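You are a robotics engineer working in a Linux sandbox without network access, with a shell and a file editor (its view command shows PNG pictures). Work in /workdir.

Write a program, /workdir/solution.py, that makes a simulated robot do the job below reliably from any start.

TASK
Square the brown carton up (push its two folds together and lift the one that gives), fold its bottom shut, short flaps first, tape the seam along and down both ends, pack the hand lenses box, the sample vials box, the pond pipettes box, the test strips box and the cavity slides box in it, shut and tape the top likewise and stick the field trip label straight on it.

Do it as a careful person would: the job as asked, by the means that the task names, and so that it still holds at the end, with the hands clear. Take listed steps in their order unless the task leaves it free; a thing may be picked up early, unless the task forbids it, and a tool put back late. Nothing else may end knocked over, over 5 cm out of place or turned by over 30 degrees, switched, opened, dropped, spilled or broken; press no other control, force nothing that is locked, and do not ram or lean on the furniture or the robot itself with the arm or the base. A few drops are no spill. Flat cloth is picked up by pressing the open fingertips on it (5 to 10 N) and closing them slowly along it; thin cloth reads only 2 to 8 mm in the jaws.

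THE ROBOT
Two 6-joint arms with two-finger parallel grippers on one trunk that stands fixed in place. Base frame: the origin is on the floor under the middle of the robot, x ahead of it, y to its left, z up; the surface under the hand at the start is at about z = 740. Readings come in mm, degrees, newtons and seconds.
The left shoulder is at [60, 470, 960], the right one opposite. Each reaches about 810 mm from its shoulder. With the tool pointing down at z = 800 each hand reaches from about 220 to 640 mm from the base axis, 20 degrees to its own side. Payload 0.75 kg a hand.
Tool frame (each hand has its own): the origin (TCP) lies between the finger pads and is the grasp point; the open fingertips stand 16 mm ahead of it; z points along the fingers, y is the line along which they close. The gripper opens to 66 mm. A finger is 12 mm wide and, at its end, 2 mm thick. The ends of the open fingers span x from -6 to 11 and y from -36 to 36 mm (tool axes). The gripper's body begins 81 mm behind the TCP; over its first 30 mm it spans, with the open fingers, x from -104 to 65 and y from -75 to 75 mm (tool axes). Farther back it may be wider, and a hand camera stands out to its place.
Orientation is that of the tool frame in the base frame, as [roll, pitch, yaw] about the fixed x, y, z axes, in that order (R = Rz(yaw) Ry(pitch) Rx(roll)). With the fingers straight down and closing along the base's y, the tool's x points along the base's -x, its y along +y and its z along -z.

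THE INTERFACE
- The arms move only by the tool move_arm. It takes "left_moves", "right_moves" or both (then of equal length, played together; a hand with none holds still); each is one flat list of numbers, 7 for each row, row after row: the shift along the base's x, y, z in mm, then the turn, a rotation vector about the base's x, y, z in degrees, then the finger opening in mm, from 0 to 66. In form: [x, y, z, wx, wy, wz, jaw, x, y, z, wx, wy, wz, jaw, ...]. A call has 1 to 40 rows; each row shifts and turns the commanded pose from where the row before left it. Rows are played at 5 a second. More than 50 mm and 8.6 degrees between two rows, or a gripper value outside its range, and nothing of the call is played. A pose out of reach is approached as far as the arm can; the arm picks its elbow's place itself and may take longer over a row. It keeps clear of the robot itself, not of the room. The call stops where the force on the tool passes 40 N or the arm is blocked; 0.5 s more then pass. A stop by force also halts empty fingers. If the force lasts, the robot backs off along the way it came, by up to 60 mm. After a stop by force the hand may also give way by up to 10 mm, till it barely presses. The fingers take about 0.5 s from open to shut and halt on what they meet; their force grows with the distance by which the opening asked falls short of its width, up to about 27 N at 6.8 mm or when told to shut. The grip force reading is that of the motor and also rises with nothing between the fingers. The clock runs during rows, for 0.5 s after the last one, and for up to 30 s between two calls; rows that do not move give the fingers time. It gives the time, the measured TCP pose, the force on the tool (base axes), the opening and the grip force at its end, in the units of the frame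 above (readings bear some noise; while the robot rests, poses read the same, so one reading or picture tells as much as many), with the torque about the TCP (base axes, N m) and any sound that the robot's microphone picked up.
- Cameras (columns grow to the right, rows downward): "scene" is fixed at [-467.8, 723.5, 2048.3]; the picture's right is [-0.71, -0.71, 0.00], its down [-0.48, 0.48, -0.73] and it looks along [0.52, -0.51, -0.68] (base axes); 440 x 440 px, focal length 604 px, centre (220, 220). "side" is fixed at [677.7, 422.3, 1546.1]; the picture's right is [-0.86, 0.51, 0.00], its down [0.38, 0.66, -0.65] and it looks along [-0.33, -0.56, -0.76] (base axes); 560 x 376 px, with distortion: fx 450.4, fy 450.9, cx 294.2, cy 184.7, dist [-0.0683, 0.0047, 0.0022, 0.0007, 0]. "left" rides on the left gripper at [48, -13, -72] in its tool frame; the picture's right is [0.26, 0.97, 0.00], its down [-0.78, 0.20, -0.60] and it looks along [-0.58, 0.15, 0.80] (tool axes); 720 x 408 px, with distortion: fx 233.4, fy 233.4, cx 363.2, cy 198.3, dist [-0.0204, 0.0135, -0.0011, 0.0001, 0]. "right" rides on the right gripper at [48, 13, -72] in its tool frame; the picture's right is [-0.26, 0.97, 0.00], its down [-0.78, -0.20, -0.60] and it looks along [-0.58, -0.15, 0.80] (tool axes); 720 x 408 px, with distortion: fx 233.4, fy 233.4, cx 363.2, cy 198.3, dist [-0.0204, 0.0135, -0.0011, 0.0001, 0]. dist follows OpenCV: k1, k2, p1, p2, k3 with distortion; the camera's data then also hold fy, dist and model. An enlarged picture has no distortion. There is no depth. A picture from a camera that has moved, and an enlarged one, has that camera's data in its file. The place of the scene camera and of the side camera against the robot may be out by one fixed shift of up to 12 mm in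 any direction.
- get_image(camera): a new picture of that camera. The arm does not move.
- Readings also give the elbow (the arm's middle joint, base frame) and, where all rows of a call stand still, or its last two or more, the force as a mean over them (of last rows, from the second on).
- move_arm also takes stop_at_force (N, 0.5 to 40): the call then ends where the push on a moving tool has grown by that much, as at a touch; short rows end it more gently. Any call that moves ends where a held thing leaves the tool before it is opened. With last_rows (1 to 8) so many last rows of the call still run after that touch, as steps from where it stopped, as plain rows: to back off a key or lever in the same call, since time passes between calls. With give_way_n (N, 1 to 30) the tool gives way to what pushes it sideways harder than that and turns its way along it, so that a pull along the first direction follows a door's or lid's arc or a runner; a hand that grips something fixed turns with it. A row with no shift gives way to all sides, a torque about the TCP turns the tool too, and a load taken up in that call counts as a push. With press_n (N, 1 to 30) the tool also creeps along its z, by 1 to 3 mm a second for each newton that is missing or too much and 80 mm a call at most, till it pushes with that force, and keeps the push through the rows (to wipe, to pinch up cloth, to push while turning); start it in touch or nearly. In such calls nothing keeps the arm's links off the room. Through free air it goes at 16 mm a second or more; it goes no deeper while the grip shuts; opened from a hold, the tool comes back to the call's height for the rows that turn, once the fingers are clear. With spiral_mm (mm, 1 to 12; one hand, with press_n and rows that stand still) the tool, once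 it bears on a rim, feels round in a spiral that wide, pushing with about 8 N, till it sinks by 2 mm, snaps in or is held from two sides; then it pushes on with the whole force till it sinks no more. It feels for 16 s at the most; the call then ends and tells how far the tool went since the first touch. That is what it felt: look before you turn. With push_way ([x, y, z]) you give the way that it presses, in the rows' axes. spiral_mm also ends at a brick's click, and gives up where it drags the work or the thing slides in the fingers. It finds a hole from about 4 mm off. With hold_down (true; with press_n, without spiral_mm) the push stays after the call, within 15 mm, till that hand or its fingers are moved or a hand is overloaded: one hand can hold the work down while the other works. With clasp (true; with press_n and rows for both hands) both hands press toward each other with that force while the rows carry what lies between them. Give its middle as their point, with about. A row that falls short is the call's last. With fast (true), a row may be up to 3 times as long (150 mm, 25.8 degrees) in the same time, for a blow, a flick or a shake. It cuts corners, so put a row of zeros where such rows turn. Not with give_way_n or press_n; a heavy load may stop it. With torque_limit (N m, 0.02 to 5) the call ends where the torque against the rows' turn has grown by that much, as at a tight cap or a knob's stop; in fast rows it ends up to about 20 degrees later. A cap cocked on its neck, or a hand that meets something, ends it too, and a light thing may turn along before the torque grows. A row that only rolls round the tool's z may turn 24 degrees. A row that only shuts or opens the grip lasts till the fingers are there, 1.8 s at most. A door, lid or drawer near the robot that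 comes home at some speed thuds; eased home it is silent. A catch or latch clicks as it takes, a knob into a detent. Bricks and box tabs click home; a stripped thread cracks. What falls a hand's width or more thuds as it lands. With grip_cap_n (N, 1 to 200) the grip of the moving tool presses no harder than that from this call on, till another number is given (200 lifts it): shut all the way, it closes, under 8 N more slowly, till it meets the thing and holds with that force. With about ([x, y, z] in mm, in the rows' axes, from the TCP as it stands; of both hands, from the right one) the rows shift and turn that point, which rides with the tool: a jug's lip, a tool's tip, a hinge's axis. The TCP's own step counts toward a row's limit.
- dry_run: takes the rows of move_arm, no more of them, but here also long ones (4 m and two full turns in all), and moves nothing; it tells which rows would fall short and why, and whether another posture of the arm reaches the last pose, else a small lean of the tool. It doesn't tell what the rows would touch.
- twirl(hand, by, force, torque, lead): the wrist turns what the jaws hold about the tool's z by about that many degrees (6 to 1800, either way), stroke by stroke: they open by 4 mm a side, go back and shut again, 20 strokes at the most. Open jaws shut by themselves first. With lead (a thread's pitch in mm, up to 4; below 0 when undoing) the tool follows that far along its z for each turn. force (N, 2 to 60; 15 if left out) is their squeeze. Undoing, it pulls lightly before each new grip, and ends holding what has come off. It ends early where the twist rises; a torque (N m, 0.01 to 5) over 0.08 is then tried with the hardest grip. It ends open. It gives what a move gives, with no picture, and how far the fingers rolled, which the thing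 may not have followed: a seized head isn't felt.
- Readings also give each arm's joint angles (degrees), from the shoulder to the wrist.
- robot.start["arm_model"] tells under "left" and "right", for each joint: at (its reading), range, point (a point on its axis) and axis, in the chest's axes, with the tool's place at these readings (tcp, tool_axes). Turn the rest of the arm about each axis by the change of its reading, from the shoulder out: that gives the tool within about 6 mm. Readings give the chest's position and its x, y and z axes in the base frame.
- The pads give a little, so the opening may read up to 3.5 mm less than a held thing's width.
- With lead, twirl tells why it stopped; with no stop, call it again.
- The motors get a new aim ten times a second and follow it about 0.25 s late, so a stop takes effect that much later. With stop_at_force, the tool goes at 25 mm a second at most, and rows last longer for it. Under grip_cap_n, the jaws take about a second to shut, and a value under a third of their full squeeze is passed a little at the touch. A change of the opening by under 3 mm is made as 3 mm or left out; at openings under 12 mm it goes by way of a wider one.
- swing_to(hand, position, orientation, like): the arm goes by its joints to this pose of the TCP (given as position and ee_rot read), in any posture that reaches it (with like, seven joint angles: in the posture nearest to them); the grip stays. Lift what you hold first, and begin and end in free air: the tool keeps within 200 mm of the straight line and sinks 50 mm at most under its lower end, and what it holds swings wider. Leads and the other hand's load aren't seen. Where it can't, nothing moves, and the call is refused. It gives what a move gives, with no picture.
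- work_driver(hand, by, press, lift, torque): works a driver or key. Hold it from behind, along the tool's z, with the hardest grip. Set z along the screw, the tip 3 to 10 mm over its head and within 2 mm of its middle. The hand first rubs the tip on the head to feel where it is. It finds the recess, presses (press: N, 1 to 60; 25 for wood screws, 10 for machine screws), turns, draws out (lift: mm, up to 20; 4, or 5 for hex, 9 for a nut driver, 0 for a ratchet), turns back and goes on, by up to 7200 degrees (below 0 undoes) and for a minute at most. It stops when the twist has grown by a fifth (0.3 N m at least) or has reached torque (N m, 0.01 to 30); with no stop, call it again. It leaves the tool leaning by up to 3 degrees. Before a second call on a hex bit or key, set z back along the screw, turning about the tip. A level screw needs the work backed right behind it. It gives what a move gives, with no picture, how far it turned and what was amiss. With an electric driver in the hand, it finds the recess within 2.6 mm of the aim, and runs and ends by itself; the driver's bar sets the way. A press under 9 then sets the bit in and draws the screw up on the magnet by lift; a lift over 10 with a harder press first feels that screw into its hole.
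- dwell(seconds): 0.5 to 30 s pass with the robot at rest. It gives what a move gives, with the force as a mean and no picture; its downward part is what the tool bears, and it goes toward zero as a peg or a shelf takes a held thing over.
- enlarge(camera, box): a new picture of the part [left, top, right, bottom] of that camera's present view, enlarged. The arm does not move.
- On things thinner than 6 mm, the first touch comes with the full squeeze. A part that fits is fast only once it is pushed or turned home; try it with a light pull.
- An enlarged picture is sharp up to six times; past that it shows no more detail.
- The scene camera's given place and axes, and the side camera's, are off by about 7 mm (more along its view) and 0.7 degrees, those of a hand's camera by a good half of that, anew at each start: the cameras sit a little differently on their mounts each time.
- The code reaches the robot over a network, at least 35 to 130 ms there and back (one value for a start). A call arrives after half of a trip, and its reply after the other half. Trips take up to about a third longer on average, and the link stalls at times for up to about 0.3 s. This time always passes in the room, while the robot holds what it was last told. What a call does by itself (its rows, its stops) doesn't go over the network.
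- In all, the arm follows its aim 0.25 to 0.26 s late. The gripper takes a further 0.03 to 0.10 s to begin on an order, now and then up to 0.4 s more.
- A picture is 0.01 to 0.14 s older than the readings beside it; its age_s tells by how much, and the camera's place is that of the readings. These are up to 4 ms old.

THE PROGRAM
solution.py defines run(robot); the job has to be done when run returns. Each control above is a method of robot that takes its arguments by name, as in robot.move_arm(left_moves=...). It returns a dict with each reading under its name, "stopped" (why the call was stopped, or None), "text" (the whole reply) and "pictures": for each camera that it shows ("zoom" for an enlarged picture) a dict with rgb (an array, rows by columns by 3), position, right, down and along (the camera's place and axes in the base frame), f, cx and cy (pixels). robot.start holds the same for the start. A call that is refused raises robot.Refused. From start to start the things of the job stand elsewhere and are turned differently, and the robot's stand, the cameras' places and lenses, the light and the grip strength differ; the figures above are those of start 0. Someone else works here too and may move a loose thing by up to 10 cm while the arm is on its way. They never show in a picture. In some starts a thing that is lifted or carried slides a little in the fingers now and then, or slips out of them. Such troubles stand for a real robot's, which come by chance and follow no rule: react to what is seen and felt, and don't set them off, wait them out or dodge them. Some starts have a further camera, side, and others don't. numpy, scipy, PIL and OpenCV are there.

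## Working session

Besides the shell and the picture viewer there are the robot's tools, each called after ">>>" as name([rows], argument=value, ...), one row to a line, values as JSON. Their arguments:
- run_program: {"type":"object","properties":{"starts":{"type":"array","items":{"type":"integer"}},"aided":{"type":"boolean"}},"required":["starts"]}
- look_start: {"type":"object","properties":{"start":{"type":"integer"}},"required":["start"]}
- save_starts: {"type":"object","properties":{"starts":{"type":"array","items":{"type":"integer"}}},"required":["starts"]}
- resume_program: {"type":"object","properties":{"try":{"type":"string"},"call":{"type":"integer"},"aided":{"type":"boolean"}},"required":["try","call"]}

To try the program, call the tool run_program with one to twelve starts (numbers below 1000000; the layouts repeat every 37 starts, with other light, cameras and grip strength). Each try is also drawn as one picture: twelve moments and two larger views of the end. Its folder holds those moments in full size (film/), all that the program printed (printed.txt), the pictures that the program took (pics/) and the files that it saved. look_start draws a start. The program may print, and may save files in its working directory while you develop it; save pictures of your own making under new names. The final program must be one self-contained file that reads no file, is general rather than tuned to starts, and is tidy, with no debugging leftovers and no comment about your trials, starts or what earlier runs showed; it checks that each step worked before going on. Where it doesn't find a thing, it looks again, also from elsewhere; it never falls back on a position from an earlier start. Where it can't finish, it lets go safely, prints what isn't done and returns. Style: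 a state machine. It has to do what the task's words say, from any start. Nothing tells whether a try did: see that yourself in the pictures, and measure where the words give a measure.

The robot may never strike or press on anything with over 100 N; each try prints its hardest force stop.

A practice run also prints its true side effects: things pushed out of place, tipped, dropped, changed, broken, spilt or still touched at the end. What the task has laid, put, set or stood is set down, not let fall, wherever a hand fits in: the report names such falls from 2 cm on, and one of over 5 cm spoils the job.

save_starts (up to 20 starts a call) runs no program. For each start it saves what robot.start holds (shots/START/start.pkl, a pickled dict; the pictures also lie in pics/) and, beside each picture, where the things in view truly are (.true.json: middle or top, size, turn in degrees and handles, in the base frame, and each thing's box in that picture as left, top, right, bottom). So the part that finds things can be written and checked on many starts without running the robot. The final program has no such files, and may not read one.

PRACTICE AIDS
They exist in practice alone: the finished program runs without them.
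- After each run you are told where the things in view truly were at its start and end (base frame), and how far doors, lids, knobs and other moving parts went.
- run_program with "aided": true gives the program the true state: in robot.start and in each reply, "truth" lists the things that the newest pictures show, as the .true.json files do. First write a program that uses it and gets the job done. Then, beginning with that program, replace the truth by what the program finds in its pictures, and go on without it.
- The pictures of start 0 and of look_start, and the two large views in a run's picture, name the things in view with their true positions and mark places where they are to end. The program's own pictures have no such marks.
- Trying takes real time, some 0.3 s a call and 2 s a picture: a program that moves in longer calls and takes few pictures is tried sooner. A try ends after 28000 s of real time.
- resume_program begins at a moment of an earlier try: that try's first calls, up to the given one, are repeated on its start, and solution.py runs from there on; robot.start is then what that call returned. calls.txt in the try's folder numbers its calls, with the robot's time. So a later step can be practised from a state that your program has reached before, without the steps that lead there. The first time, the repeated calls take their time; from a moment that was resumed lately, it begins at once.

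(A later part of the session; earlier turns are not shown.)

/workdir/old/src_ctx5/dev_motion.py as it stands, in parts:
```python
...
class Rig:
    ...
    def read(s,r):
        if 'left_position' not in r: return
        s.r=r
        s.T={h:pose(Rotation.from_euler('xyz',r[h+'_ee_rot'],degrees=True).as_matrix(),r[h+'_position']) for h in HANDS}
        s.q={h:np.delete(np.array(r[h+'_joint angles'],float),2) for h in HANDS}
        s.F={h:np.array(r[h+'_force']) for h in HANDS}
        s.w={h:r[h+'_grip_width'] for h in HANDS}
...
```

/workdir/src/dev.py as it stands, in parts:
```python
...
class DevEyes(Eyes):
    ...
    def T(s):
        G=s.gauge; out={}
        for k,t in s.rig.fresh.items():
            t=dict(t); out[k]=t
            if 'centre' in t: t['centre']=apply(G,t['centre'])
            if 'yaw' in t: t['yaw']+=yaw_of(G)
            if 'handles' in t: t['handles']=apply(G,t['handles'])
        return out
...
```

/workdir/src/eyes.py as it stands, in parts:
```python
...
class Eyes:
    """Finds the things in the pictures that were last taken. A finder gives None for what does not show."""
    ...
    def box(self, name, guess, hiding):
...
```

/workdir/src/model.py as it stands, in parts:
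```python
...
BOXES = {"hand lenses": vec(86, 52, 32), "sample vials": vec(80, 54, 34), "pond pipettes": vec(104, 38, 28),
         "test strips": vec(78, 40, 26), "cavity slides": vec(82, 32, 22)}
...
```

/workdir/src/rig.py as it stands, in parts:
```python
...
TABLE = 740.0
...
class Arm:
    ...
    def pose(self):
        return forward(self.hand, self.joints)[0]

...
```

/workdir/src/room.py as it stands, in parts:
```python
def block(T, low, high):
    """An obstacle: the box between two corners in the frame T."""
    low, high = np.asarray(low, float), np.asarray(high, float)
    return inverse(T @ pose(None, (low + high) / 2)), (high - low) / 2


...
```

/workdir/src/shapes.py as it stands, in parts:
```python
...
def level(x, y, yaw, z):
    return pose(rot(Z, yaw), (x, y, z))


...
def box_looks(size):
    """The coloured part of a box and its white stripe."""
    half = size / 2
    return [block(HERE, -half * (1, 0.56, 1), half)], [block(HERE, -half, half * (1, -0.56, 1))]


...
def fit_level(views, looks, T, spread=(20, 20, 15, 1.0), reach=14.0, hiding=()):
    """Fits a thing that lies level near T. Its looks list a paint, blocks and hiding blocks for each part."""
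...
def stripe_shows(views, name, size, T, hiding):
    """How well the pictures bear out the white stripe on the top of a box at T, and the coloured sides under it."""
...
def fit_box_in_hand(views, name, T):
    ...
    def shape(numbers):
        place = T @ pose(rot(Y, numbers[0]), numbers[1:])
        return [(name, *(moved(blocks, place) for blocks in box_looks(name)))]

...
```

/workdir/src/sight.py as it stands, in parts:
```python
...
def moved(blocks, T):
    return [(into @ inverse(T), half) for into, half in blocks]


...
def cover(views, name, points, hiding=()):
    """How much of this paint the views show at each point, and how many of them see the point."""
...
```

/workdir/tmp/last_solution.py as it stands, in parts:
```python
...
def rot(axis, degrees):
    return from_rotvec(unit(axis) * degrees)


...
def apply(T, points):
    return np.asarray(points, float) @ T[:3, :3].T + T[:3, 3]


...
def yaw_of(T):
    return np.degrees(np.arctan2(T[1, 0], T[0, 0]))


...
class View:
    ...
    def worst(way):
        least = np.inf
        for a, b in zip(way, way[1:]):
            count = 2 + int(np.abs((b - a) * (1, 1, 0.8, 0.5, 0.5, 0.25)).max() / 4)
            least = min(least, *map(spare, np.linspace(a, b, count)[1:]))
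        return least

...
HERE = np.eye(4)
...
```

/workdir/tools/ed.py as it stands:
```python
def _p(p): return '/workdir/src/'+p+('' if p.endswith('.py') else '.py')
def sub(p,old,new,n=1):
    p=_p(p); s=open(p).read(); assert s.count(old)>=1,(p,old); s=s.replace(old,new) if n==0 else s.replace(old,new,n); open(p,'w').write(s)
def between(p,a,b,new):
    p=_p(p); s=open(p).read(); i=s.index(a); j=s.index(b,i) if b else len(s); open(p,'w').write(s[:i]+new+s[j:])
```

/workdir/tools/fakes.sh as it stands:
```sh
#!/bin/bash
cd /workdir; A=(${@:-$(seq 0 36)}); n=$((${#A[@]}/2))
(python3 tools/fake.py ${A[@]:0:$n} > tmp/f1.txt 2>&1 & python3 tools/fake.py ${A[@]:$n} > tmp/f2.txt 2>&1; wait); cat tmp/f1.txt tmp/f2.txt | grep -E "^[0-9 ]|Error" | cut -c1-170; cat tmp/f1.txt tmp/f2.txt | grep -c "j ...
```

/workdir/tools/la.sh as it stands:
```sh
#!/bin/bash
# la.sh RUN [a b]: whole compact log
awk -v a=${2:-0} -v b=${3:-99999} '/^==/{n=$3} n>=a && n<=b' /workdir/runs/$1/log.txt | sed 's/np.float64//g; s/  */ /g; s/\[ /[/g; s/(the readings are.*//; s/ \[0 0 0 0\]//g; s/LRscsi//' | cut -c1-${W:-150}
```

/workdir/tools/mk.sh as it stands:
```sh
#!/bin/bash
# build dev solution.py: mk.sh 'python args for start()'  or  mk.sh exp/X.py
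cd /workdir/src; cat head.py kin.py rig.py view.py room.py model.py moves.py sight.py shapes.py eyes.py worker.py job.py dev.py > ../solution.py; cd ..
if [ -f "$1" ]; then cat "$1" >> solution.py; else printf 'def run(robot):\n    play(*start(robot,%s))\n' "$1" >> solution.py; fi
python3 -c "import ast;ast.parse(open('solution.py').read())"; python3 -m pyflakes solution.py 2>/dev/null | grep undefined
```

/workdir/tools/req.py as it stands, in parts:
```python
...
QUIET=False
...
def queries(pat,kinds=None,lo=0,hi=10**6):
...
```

```bash
cd /workdir; sed -i 's/for blocks in box_looks(name)))\]/for blocks in box_looks(BOXES[name])))]/' src/shapes.py; cat > tmp/t.py <<'E'
import sys
pat=sys.argv[1]; sys.argv=['x']
exec(open('tools/req.py').read()); QUIET=True
N=0; worst=[]
for run,n,kind,a,e in queries(pat,['box']):
    name=a[0]; t=e.T().get(name+' box')
    if len(e.seen)>12 and n>40: continue
    DEV['tipped']=None; T=Eyes.box(e,*a); N+=1
    side=t and t['tilt']>45
    if side or T is not None and T[2,2]<0.5: print(run,n,name,'true tilt',t and t['tilt'],'found',None if T is None else (round(T[2,2]),(T[:3,3]-t['centre']).round(1) if t else '',T[:3,2].round(1)),np.round(DEV['tipped'],2) if DEV['tipped'] else '')
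    elif DEV['tipped'] and T is not None: worst.append((round(DEV['tipped'][2]-DEV['tipped'][0],2),run[-9:],n,*np.round(DEV['tipped'],2).tolist()))
print(N,len(worst),*sorted(worst)[::-1][:5],sep='\n')
E
(timeout 570 python3 tmp/t.py '11[69]_*' > tmp/o1.txt 2>&1 &) ; timeout 570 python3 tmp/t.py '13[49]_*' | cut -c1-170; sleep 30; cut -c1-170 tmp/o1.txt
```

```text
139_start62 629 test strips true tilt 90 found (1, array([ 6.9, -5.8, -7. ]), array([0., 0., 1.])) [ 0.6 71.   0.6 43. ]
139_start62 650 test strips true tilt 90 found (0, array([-1.2, -1.2,  0. ]), array([ 0.9, -0.5,  0. ])) [ 0.5 31.   1.  64. ]
139_start62 655 test strips true tilt 90 found (0, array([-1.1, -1.2,  0. ]), array([ 0.9, -0.5,  0. ])) [  0.4  63.    0.8 146. ]
139_start62 660 test strips true tilt 90 found (0, array([-1.4, -1.1,  0. ]), array([ 0.9, -0.5,  0. ])) [  0.4 102.    0.8 214. ]
139_start62 686 test strips true tilt 90 found (1, array([ 7. , -6.1, -7. ]), array([0., 0., 1.])) [ 0.6 68.   0.6 45. ]
139_start62 707 test strips true tilt 90 found (0, array([-1.6, -0.5,  0. ]), array([ 0.9, -0.5,  0. ])) [ 0.4 30.   0.9 61. ]
139_start62 712 test strips true tilt 90 found (0, array([-1.3, -0.7,  0. ]), array([ 0.9, -0.5,  0. ])) [  0.3  54.    0.9 140. ]
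139_start62 717 test strips true tilt 90 found (0, array([-1.3, -0.6,  0. ]), array([ 0.9, -0.5,  0. ])) [  0.4  85.    0.9 219. ]
139_start62 747 test strips true tilt 90 found (1, array([ 7.2, -5.9, -7. ]), array([0., 0., 1.])) 
139_start62 754 test strips true tilt 90 found (0, array([-1.4, -0.7,  0. ]), array([ 0.9, -0.5,  0. ])) [ 0.5 34.   0.9 63. ]
139_start62 759 test strips true tilt 90 found (0, array([-1.2, -0.8,  0. ]), array([ 0.9, -0.5,  0. ])) [  0.4  67.    0.9 147. ]
139_start62 764 test strips true tilt 90 found (0, array([-1.4, -0.9,  0. ]), array([ 0.9, -0.5,  0. ])) [  0.4  99.    0.9 219. ]
139_start62 794 test strips true tilt 90 found (1, array([ 6.8, -5.7, -7. ]), array([0., 0., 1.])) [ 0.8 71.   0.9 45. ]
139_start62 801 test strips true tilt 90 found (0, array([-1.4, -0.8,  0. ]), array([ 0.9, -0.5,  0. ])) [ 0.6 33.   1.  69. ]
139_start62 826 test strips true tilt 90 found (1, array([ 6.2, -7.6, -7. ]), array([0., 0., 1.])) [ 0.7 58.   0.9 44. ]
139_start62 833 test strips true tilt 90 found (0, array([-1.9, -0.9,  0. ]), array([ 0.9, -0.5,  0. ])) [ 0.5 29.   0.9 59. ]
139_start62 838 test strips true tilt 90 found (0, array([-1.8, -0.7,  0. ]), array([ 0.9, -0.5,  0. ])) [  0.4  55.    0.8 118. ]
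139_start62 843 test strips true tilt 90 found (0, array([-1.9, -0.7,  0. ]), array([ 0.9, -0.5,  0. ])) [  0.4  85.    0.8 189. ]
391
12
(np.float64(0.0), '9_start63', 32, 0.72, 188.0, 0.73, 190.0)
(np.float64(-0.03), '9_start58', 529, 0.04, 3.0, 0.01, 1.0)
(np.float64(-0.1), '4_start17', 32, 0.71, 375.0, 0.61, 323.0)
(np.float64(-0.14), '4_start19', 34, 0.74, 381.0, 0.6, 515.0)
(np.float64(-0.15), '4_start19', 37, 0.77, 441.0, 0.62, 604.0)
119_start4 507 pond pipettes true tilt 90 found (1, array([ 0.8, -5.3, -5. ]), array([0., 0., 1.])) 
119_start4 525 pond pipettes true tilt 90 found (1, array([ 1.9, -7.1, -5. ]), array([0., 0., 1.])) [  0.7  96.    0.8 112. ]
119_start4 535 pond pipettes true tilt 90 found (1, array([ 0.4, -4.2, -5. ]), array([0., 0., 1.])) 
119_start4 558 pond pipettes true tilt 90 found (1, array([ 1.4, -7.2, -5. ]), array([0., 0., 1.])) [ 0.7 95.   0.7 96. ]
119_start4 568 pond pipettes true tilt 90 found (1, array([ 0.6, -4.1, -5. ]), array([0., 0., 1.])) 
119_start4 591 pond pipettes true tilt 90 found (1, array([ 1.9, -7.2, -5. ]), array([0., 0., 1.])) [  0.7  94.    0.8 110. ]
119_start4 601 pond pipettes true tilt 90 found (1, array([ 0.2, -4.3, -5. ]), array([0., 0., 1.])) 
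119_start4 624 pond pipettes true tilt 90 found (1, array([ 1.1, -7.3, -5. ]), array([0., 0., 1.])) [  0.7  94.    0.7 107. ]
119_start4 634 pond pipettes true tilt 90 found (1, array([-0.8, -4.6, -5. ]), array([0., 0., 1.])) 
119_start4 657 pond pipettes true tilt 90 found (1, array([ 1. , -7.9, -5. ]), array([0., 0., 1.])) [  0.7  95.    0.7 107. ]
119_start4 667 pond pipettes true tilt 90 found (1, array([-0.6, -5.1, -5. ]), array([0., 0., 1.])) 
119_start7 72 pond pipettes true tilt 1 found (0, array([ 3.3, -2. ,  4. ]), array([ 0.7, -0.7,  0. ])) [ 0.4 28.   0.8 62. ]
418
19
(np.float64(0.15), '6_start28', 146, 0.38, 55.0, 0.53, 128.0)
(np.float64(0.06), '19_start1', 698, 0.78, 59.0, 0.83, 55.0)
(np.float64(0.04), '6_start31', 420, 0.1, 15.0, 0.14, 20.0)
(np.float64(0.0), '19_start1', 658, 0.79, 60.0, 0.79, 54.0)
(np.float64(-0.03), '16_start0', 70, 0.12, 14.0, 0.09, 10.0)
```

```bash
cd /workdir; tools/la.sh 119_start4 | grep -v "^ C #" | grep -n "pipet\|TROUBLE" | cut -c1-150 | sed -n 2,16p; cat > tmp/t2.py <<'E'
import sys
sys.argv=['x']
exec(open('tools/req.py').read())
tiles=[]
for lo in (507,525,535):
  for run,n,kind,a,e in queries('119_start4',['box'],lo,lo):
    for v in e.seen: tiles.append(cv2.resize(v.rgb,(280,200)))
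while len(tiles)%5: tiles.append(0*tiles[0])
cv2.imwrite('tmp/b.png',np.vstack([np.hstack(tiles[i:i+5]) for i in range(0,len(tiles),5)])[...,::-1])
E
python3 tmp/t2.py
```

```text
26:!! TROUBLE drag_carton 129 the flat carton does not follow the hand
31: pond pipette #153 Lscsi 138 0.95 d0.8 [365.4 172.4 754. 7.7] | err [0.1 -0.9 0. -0.6] 
134: pond pipette #507 Lscsi 121 0.83 d0.8 [368.8 148.9 754. 4.8] | err [0.8 -5.3 -5. -0.4] tilt 90
135:!! TROUBLE pack_boxes 507 the pond pipettes box is not where it was
138: pond pipette #525 Lscsi 96 0.67 d0.9 [369.9 147.1 754. 4.8] | err [1.9 -7.1 -5. -0.4] tilt 90
143: pond pipette #535 Lscsi 110 0.89 d0.8 [368.4 150.1 754. 4.9] | err [0.4 -4.2 -5. -0.3] tilt 90
144: pick pond pipettes [-0.9 -0.1 -1.6]
145:!! TROUBLE pack_boxes 538 the pond pipettes box is not in the jaws
148: pond pipette #558 Lscsi 95 0.66 d0.9 [370.4 145. 754. 5. ] | err [1.4 -7.2 -5. -0.2] tilt 90
153: pond pipette #568 Lscsi 105 0.88 d0.8 [369.5 148.1 754. 5.1] | err [0.6 -4.1 -5. -0.1] tilt 90
154: pick pond pipettes [1.7 0.4 -1. ]
155:!! TROUBLE pack_boxes 571 the pond pipettes box is not in the jaws
158: pond pipette #591 Lscsi 94 0.65 d1.0 [370.8 143. 754. 5.1] | err [1.9 -7.2 -5. -0.1] tilt 90
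163: pond pipette #601 Lscsi 104 0.85 d0.9 [369.1 145.9 754. 5.1] | err [0.2 -4.3 -5. -0.1] tilt 90
164: pick pond pipettes [-1.1 1. -1.2]
```

View /workdir/tmp/b.png

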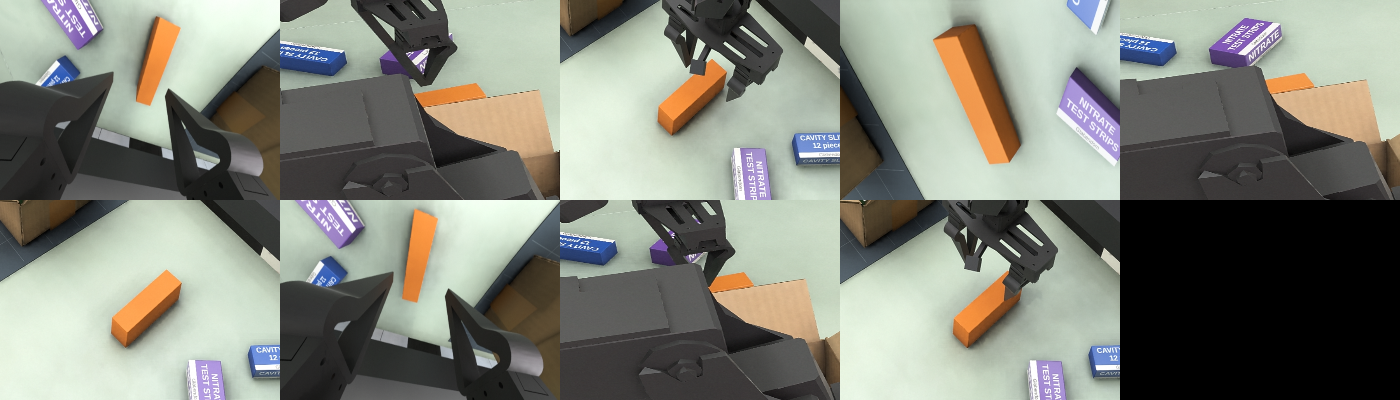

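```bash
cd /workdir; cat > tmp/e.py <<'E'
exec(open('tools/ed.py').read())
between('shapes','def fit_box(','def search_box','''def fit_striped(views, name, size, T, hiding, trust=0.0):
    """Fits a box with a stripe on its upper face near T, either way round; trust favours the way that T has."""
    guesses = [level(*T[:2, 3], yaw_of(T) + turn, TABLE + size[2] / 2) for turn in (0, 180)]
    fits = [fit_level(views, [(name, *box_looks(size))], guess, hiding=hiding) for guess in guesses]
    scores = [stripe_shows(views, name, size, fit.pose, hiding) + 20 * fit.share for fit in fits]
    return fits[int(scores[1] > scores[0] + trust)]


def fit_tipped(views, name, T, hiding):
    """Fits a box that stands on a long side near T: on its plain back, or on its front, which has a stripe."""
    size = BOXES[name][[0, 2, 1]]
    solid = block(HERE, -size / 2, size / 2)
    on_back = fit_striped(views, name, size, T, hiding)
    on_back.pose = on_back.pose @ pose(rot(X, -90))
    on_front = fit_level(views, [(name, [solid], [])], level(*T[:2, 3], yaw_of(T), TABLE + size[2] / 2), hiding=hiding)
    faces = [apply(on_front.pose, [size / 2 * (x, y, z) for x in np.linspace(-0.8, 0.8, 9) for z in (-0.8, -0.4, 0, 0.4)])
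             for y in (-1.02, 1.02)]
    shares = [cover(views, name, face, moved([solid], on_front.pose) + list(hiding)) for face in faces]
    plain = [weight @ (share - 0.8) for share, weight in shares]
    on_front.pose = on_front.pose @ pose(rot(Z, 180 * (plain[0] > plain[1])) @ rot(X, 90))
    return max(on_back, on_front, key=lambda fit: fit.score)


def fit_box(views, name, T, hiding, trust=0.0):
    """Fits a box near T: lying flat, unless it shows clearly better as tipped."""
    flat = fit_striped(views, name, BOXES[name], T, hiding, trust)
    if flat.share > 0.92:
        return flat
    tipped = fit_tipped(views, name, fit_tipped(views, name, T, hiding).pose, hiding)
    if tipped.score > flat.score:
        flat = max(flat, fit_striped(views, name, BOXES[name], tipped.pose, hiding), key=lambda fit: fit.score)
    DEV["tipped"] = flat.share, flat.score, tipped.share, tipped.score  # dev
    return tipped if tipped.share > max(flat.share + 0.05, 0.72) and tipped.score > 1.2 * flat.score + 10 else flat


''')
E
python3 tmp/e.py; cat > tmp/t.py <<'E'
import sys
pat=sys.argv[1]; sys.argv=['x']
exec(open('tools/req.py').read()); QUIET=True
N=0; worst=[]
for run,n,kind,a,e in queries(pat,['box']):
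    name=a[0]; t=e.T().get(name+' box')
    if len(e.seen)>7 and n>40: continue
    DEV['tipped']=None; T=Eyes.box(e,*a); N+=1
    side=t and t['tilt']>45; d=DEV['tipped'] and [round(float(x),2) for x in DEV['tipped']]
    if side or T is not None and T[2,2]<0.5: print(run[-7:],n,name[:4],t and t['tilt'],'found',None if T is None else (round(T[2,2]),(T[:3,3]-t['centre']).round() if t else '',T[:3,2].round(1)),d)
    elif d and T is not None and d[2]>.6: worst.append((round(d[3]-1.2*d[1]),run[-9:],n,*d))
print(N,len(worst),*sorted(worst)[::-1][:5],sep='\n')
E
(timeout 570 python3 tmp/t.py '11[69]_*' > tmp/o1.txt 2>&1 &) ; timeout 570 python3 tmp/t.py '13[49]_*' | sed 's/array//g' | tr -s ' ' | cut -c1-130; sleep 40; sed 's/array//g' tmp/o1.txt | tr -s ' ' | cut -c1-130
```

```text
start62 629 test 90 found (1, ([ 7., -6., -7.]), ([0., 0., 1.])) [0.64, -10.0, 0.61, -12.0]
start62 650 test 90 found (0, ([-1., -1., 0.]), ([ 0.9, -0.5, 0. ])) [0.55, -27.0, 0.98, 62.0]
start62 655 test 90 found (0, ([-1., -1., 0.]), ([ 0.9, -0.5, 0. ])) [0.48, -108.0, 0.86, 102.0]
start62 686 test 90 found (1, ([ 7., -6., -7.]), ([0., 0., 1.])) [0.62, -15.0, 0.57, -22.0]
start62 707 test 90 found (0, ([-2., -0., 0.]), ([ 0.9, -0.5, 0. ])) [0.54, -26.0, 0.92, 51.0]
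start62 712 test 90 found (0, ([-1., -1., 0.]), ([ 0.9, -0.5, 0. ])) [0.35, -150.0, 0.88, 104.0]
start62 747 test 90 found (1, ([ 7., -6., -7.]), ([0., 0., 1.])) [0.81, 41.0, 0.98, 46.0]
start62 754 test 90 found (0, ([-1., -1., 0.]), ([ 0.9, -0.5, 0. ])) [0.49, -35.0, 0.9, 48.0]
start62 759 test 90 found (0, ([-1., -1., 0.]), ([ 0.9, -0.5, 0. ])) [0.49, -102.0, 0.89, 105.0]
start62 794 test 90 found (1, ([ 7., -6., -7.]), ([0., 0., 1.])) [0.76, 27.0, 0.92, 37.0]
start62 801 test 90 found (0, ([-1., -1., 0.]), ([ 0.9, -0.5, 0. ])) [0.57, -17.0, 1.0, 68.0]
start62 826 test 90 found (1, ([ 6., -6., -7.]), ([0., 0., 1.])) [0.75, 22.0, 0.84, 25.0]
start62 833 test 90 found (0, ([-2., -1., 0.]), ([ 0.9, -0.5, 0. ])) [0.55, -22.0, 0.91, 47.0]
start62 838 test 90 found (0, ([-2., -1., 0.]), ([ 0.9, -0.5, 0. ])) [0.47, -80.0, 0.82, 65.0]
387
44
(-9, '9_start63', 32, 0.72, 44.0, 0.72, 44.0)
(-30, '4_start14', 539, 0.88, 46.0, 0.78, 25.0)
(-35, '9_start60', 439, 0.87, 39.0, 0.71, 12.0)
(-36, '9_start60', 472, 0.88, 40.0, 0.71, 12.0)
(-36, '9_start58', 652, 0.89, 67.0, 0.81, 44.0)
_start4 507 pond 90 found (0, ([-1., 0., 0.]), ([ 0.1, -1. , 0. ])) [0.83, 73.0, 1.0, 155.0]
_start4 525 pond 90 found (0, ([ 0., -0., 0.]), ([ 0.1, -1. , 0. ])) [0.67, 0.0, 0.99, 152.0]
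_start4 535 pond 90 found (0, ([-0., 1., 0.]), ([ 0.1, -1. , 0. ])) [0.9, 85.0, 1.0, 128.0]
_start4 558 pond 90 found (0, ([ 0., -1., 0.]), ([ 0.1, -1. , 0. ])) [0.66, -1.0, 1.0, 154.0]
_start4 568 pond 90 found (0, ([-0., 1., 0.]), ([ 0.1, -1. , 0. ])) [0.88, 75.0, 1.0, 126.0]
_start4 591 pond 90 found (0, ([ 1., -1., 0.]), ([ 0.1, -1. , 0. ])) [0.65, -8.0, 1.0, 155.0]
_start4 601 pond 90 found (0, ([-0., 1., 0.]), ([ 0.1, -1. , 0. ])) [0.85, 69.0, 1.0, 127.0]
_start4 624 pond 90 found (0, ([-0., -1., 0.]), ([ 0.1, -1. , 0. ])) [0.65, -6.0, 1.0, 155.0]
_start4 634 pond 90 found (0, ([-1., 1., 0.]), ([ 0.1, -1. , 0. ])) [0.85, 68.0, 0.99, 124.0]
_start4 657 pond 90 found (0, ([-0., -1., 0.]), ([ 0.1, -1. , 0. ])) [0.66, -1.0, 1.0, 154.0]
_start4 667 pond 90 found (0, ([-1., 0., 0.]), ([ 0.1, -1. , 0. ])) [0.87, 76.0, 1.0, 127.0]
417
57
(-2, '19_start1', 746, 0.78, 26.0, 0.82, 29.0)
(-10, '19_start1', 512, 0.89, 47.0, 0.91, 46.0)
(-17, '19_start1', 257, 0.9, 49.0, 0.88, 42.0)
(-18, '6_start31', 586, 0.84, 35.0, 0.76, 24.0)
(-19, '19_start1', 658, 0.91, 49.0, 0.88, 40.0)
```

```bash
cd /workdir
tools/mk.sh "'139_start62',645,halt=3,peek=1,stop='fold_short_flaps'"
```

```text
(no output)
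```

>>> resume_program(try="139_start62", call=645, aided=true)

```text
start 62: the program ran to its end; ended at 1104 s after 155 calls; force stops 0; side effects: none; picture: runs/140_start62/film.png
truly, at the start (base frame, mm): brown carton middle [462.0, -268.0, 743.0], turned -106.0 degrees; hand lenses box middle [351.0, -2.0, 756.0], turned 72.0 degrees; brown carton inside top [424.0, -258.0, 815.0], turned -106.0 degrees; sample vials box middle [351.0, 176.0, 757.0], turned 8.0 degrees; pond pipettes box middle [631.0, 123.0, 754.0], turned -35.0 degrees; test strips box middle [464.0, 130.0, 753.0], turned -8.0 degrees; cavity slides box middle [461.0, 50.0, 751.0], turned 169.0 degrees; field trip label middle [685.0, -141.0, 815.0], turned -119.0 degrees; brown carton back wall middle [424.0, -403.0, 752.0], turned to 178.0 degrees (shut 90.0, open 0.0); brown carton back bottom flap middle [346.0, -381.0, 752.0], turned to 0.0 degrees (shut 90.0, open 0.0); brown carton right wall middle [415.0, -437.0, 746.0], turned to 2.0 degrees (shut 90.0, open 0.0); brown carton front bottom flap middle [383.0, -247.0, 743.0], turned to 0.0 degrees (shut 90.0, open 0.0); brown carton left wall middle [471.0, -235.0, 750.0], turned to 2.0 degrees (shut 90.0, open 0.0); brown carton back top flap middle [503.0, -425.0, 752.0], turned to 0.0 degrees (shut 90.0, open 0.0); brown carton right bottom flap middle [340.0, -416.0, 746.0], turned to -0.0 degrees (shut 90.0, open 0.0); brown carton left bottom flap middle [397.0, -214.0, 750.0], turned to 0.0 degrees (shut 90.0, open 0.0)
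truly, at the end (base frame, mm): brown carton middle [440.0, -169.0, 789.0], turned -88.0 degrees; hand lenses box middle [360.0, -139.0, 765.0], turned 14.0 degrees; brown carton inside top [368.0, -172.0, 749.0], turned -88.0 degrees; sample vials box middle [360.0, -209.0, 766.0], turned 13.0 degrees; pond pipettes box middle [358.0, -172.0, 796.0], turned 8.0 degrees; test strips box middle [348.0, -126.0, 794.0], turned -178.0 degrees; cavity slides box middle [355.0, -229.0, 794.0], turned -178.0 degrees; field trip label middle [685.0, -141.0, 815.0], turned -119.0 degrees; brown carton right top flap middle [375.0, -307.0, 857.0], turned to -43.6 degrees (shut 90.0, open 0.0); brown carton right wall middle [373.0, -282.0, 789.0], turned to 87.2 degrees (shut 90.0, open 0.0); brown carton back top flap middle [276.0, -182.0, 864.0], turned to -35.7 degrees (shut 90.0, open 0.0); brown carton right bottom flap middle [370.0, -247.0, 747.0], turned to 89.8 degrees (shut 90.0, open 0.0); brown carton back wall middle [297.0, -182.0, 789.0], turned to 92.8 degrees (shut 90.0, open 0.0); brown carton front top flap middle [468.0, -168.0, 857.0], turned to -51.0 degrees (shut 90.0, open 0.0); red tape gun middle [562.0, -616.0, 769.0], turned 9.0 degrees
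truly, parts that move: brown carton back wall turns from 90 (shut) to 0 (open) degrees: 178 at the start, 45 to 178 on the way, 92.8 at the end; brown carton back bottom flap turns from 90 (shut) to 0 (open) degrees: 0 at the start, -6.8 to 90.3 on the way, 90.1 at the end; brown carton right wall turns from 90 (shut) to 0 (open) degrees: 2 at the start, 2 to 135 on the way, 87.2 at the end; brown carton front bottom flap turns from 90 (shut) to 0 (open) degrees: 0 at the start, -3.9 to 90.3 on the way, 90.1 at the end; brown carton left wall turns from 90 (shut) to 0 (open) degrees: 2 at the start, 2 to 135 on the way, 87.2 at the end; brown carton back top flap turns from 90 (shut) to 0 (open) degrees: 0 at the start, -73.1 to 6.1 on the way, -35.7 at the end; brown carton right bottom flap turns from 90 (shut) to 0 (open) degrees: -0 at the start, -0 to 105.9 on the way, 89.8 at the end; brown carton left bottom flap turns from 90 (shut) to 0 (open) degrees: 0 at the start, -2.8 to 104.1 on the way, 89.8 at the end
pack_boxes: the carton is not where it was
```

```bash
cd /workdir; tools/la.sh 140_start62 | grep -v "^ C #" | cut -c1-170 | head -44
```

```text
== pack_boxes 645 t0
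 relay 5 4
 test strips #650 Lscsi 67 0.97 d0.9 [341. 60.3 760. -117.1] | err [-1.4 -1.1 0. -0.8] tilt 90
 test strips #659 Lscsi 68 0.89 d0.9 [311.7 76.1 753. -124.2] | err [-0.5 -0.9 0. 0.1] 
 test strips #663 Lscsi 80 0.93 d0.7 [311.9 76.3 753. -124.4] | err [-0.3 -0.7 0. -0.1] 
 pick test strips [0.3 1.1 -1.2]
 held #669 L 66 0.99 d2.3 [1.4 0.6 1.5 0. 0. 0. ] | true [0.4 1.1 2.9] 0
 put test strips [0.2 0.3 -1.9]
 test strips #676 Lscsi 63 0.95 d0.9 [323.6 48.7 753. -94.8] | err [-1. -1.5 0. -0.5] 
 test strips #682  85 0.97 d0.9 [323.7 51.4 753. -94.3] | err [-0.9 1.2 0. -0. ] 
 pick test strips [-1.5 -1.4 -2. ]
 held #691 R 60 0.88 d1.7 [-4.3 -0.5 4.5 0. 0. 0. ] | true [-3.6 1.7 4.5] 1
 put test strips [-1.5 0.1 -0.6]
 shows test strips 0.0 0.65 0.98 0.76
 PEEK 701 Bb=90 Bt=-36 Bw=93 Ft=-51 Lb=90 Lt=-32 Lw=87 Rt=-42 hand[-35.6 -5.4 -69. ]t5 samp[30.3 -9.5 -69. ]t6 pond[6.3 -9.5 -39. ]t6 test[-47.7 -17.4
== pack_boxes 701 t0
 relay 5 6
 cavity slide #706 Lscsi 131 0.98 d0.8 [388. 311.2 751. 154.4] | err [-0.4 -0.8 0. -0.3] 
 pick cavity slides [-1.5 1. -1.2]
 held #713 L 64 1.00 d2.4 [-1. 0.8 1.6 0. 0. 0. ] | true [-2.4 1.5 3.3] 1
 put cavity slides [1.8 1.3 -1.3]
 cavity slide #721 Lscsi 66 1.00 d0.8 [325.8 52.6 751. -94.6] | err [-0.7 -1.6 0. -0.3] 
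 cavity slide #727  90 0.97 d0.8 [325.8 54.9 751. -94.4] | err [-0.6 0.7 0. -0.1] 
 pick cavity slides [-1.3 0.1 -1.7]
!! TROUBLE pack_boxes 735 the carton is not where it was
 PEEK 736 Bb=90 Bt=-36 Bw=93 Fb=90 Ft=-51 Lb=90 Lt=-32 Lw=87 Rb=90 hand[-38.1 -6.2 -69. ]t0 samp[30. -9.5 -69. ]t6 pond[4. -10.1 -39. ]t3 test[-51.8 -
== take_stock 736 t0
 held #738 R 63 1.00 d1.8 [-3.4 0.2 3.2 0. 0. 0. ] | true [-0.1 -1.3 3.6] 0
 put cavity slides [-0.3 -0.4 0. ]
 cavity slide #760 Lscsi 63 0.80 d1.0 [323. 51.1 751. -94.5] | err [-1.5 -0.1 0. -0.2] 
== splay_flaps 760 t0
== pack_boxes 773 t0
 cavity slide #779  94 0.92 d0.8 [323.8 51.9 751. -94.6] | err [-0.8 0.8 0. -0.2] 
 pick cavity slides [0.8 -0.6 -3.2]
 held #789 R 59 0.94 d1.8 [-2. 0.2 2.5 0. 0. 0. ] | true [-2.8 1.7 3.9] 0
 put cavity slides [-0.5 -0.2 -1.9]
 shows cavity slides 0.0 0.55 0.71 0.55
 PEEK 799 Bb=90 Bt=-36 Bw=93 Ft=-51 Lt=-32 Rb=90 Rt=-44 Rw=87 hand[-36.6 -6.1 -69. ]t0 samp[33.3 -9.4 -68. ]t0 pond[-3.7 -9.6 -38. ]t4 test[-50.1 -17.
== pack_boxes 799 t0
== fold_short_flaps 800 t1104
```

```bash
cd /workdir; cp -r src old/src_ctx15; ls; ls runs | tail -20
```

```text
exp
old
pics
runs
shots
solution.py
src
start0
tmp
tools
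131_start6
132_start6
133_start6
134_start12
134_start14
134_start15
134_start17
134_start18
134_start19
135_start15
136_start15
137_start17
138_start19
139_start57
139_start58
139_start60
139_start62
139_start63
139_start66
140_start62
```

```bash
cd /workdir; time tools/fakes.sh 2>&1 | tail -20; wc -l src/*.py
```

```text
7 pulled hand lenses [491.9  90.5]
37
   134 src/dev.py
   187 src/eyes.py
     7 src/head.py
  1041 src/job.py
   188 src/kin.py
     5 src/main.py
   104 src/model.py
   209 src/moves.py
   195 src/rig.py
   119 src/room.py
   218 src/shapes.py
   200 src/sight.py
   132 src/view.py
   137 src/worker.py
  2876 total
real	2m23.984s
user	4m37.685s
sys	0m0.124s
```

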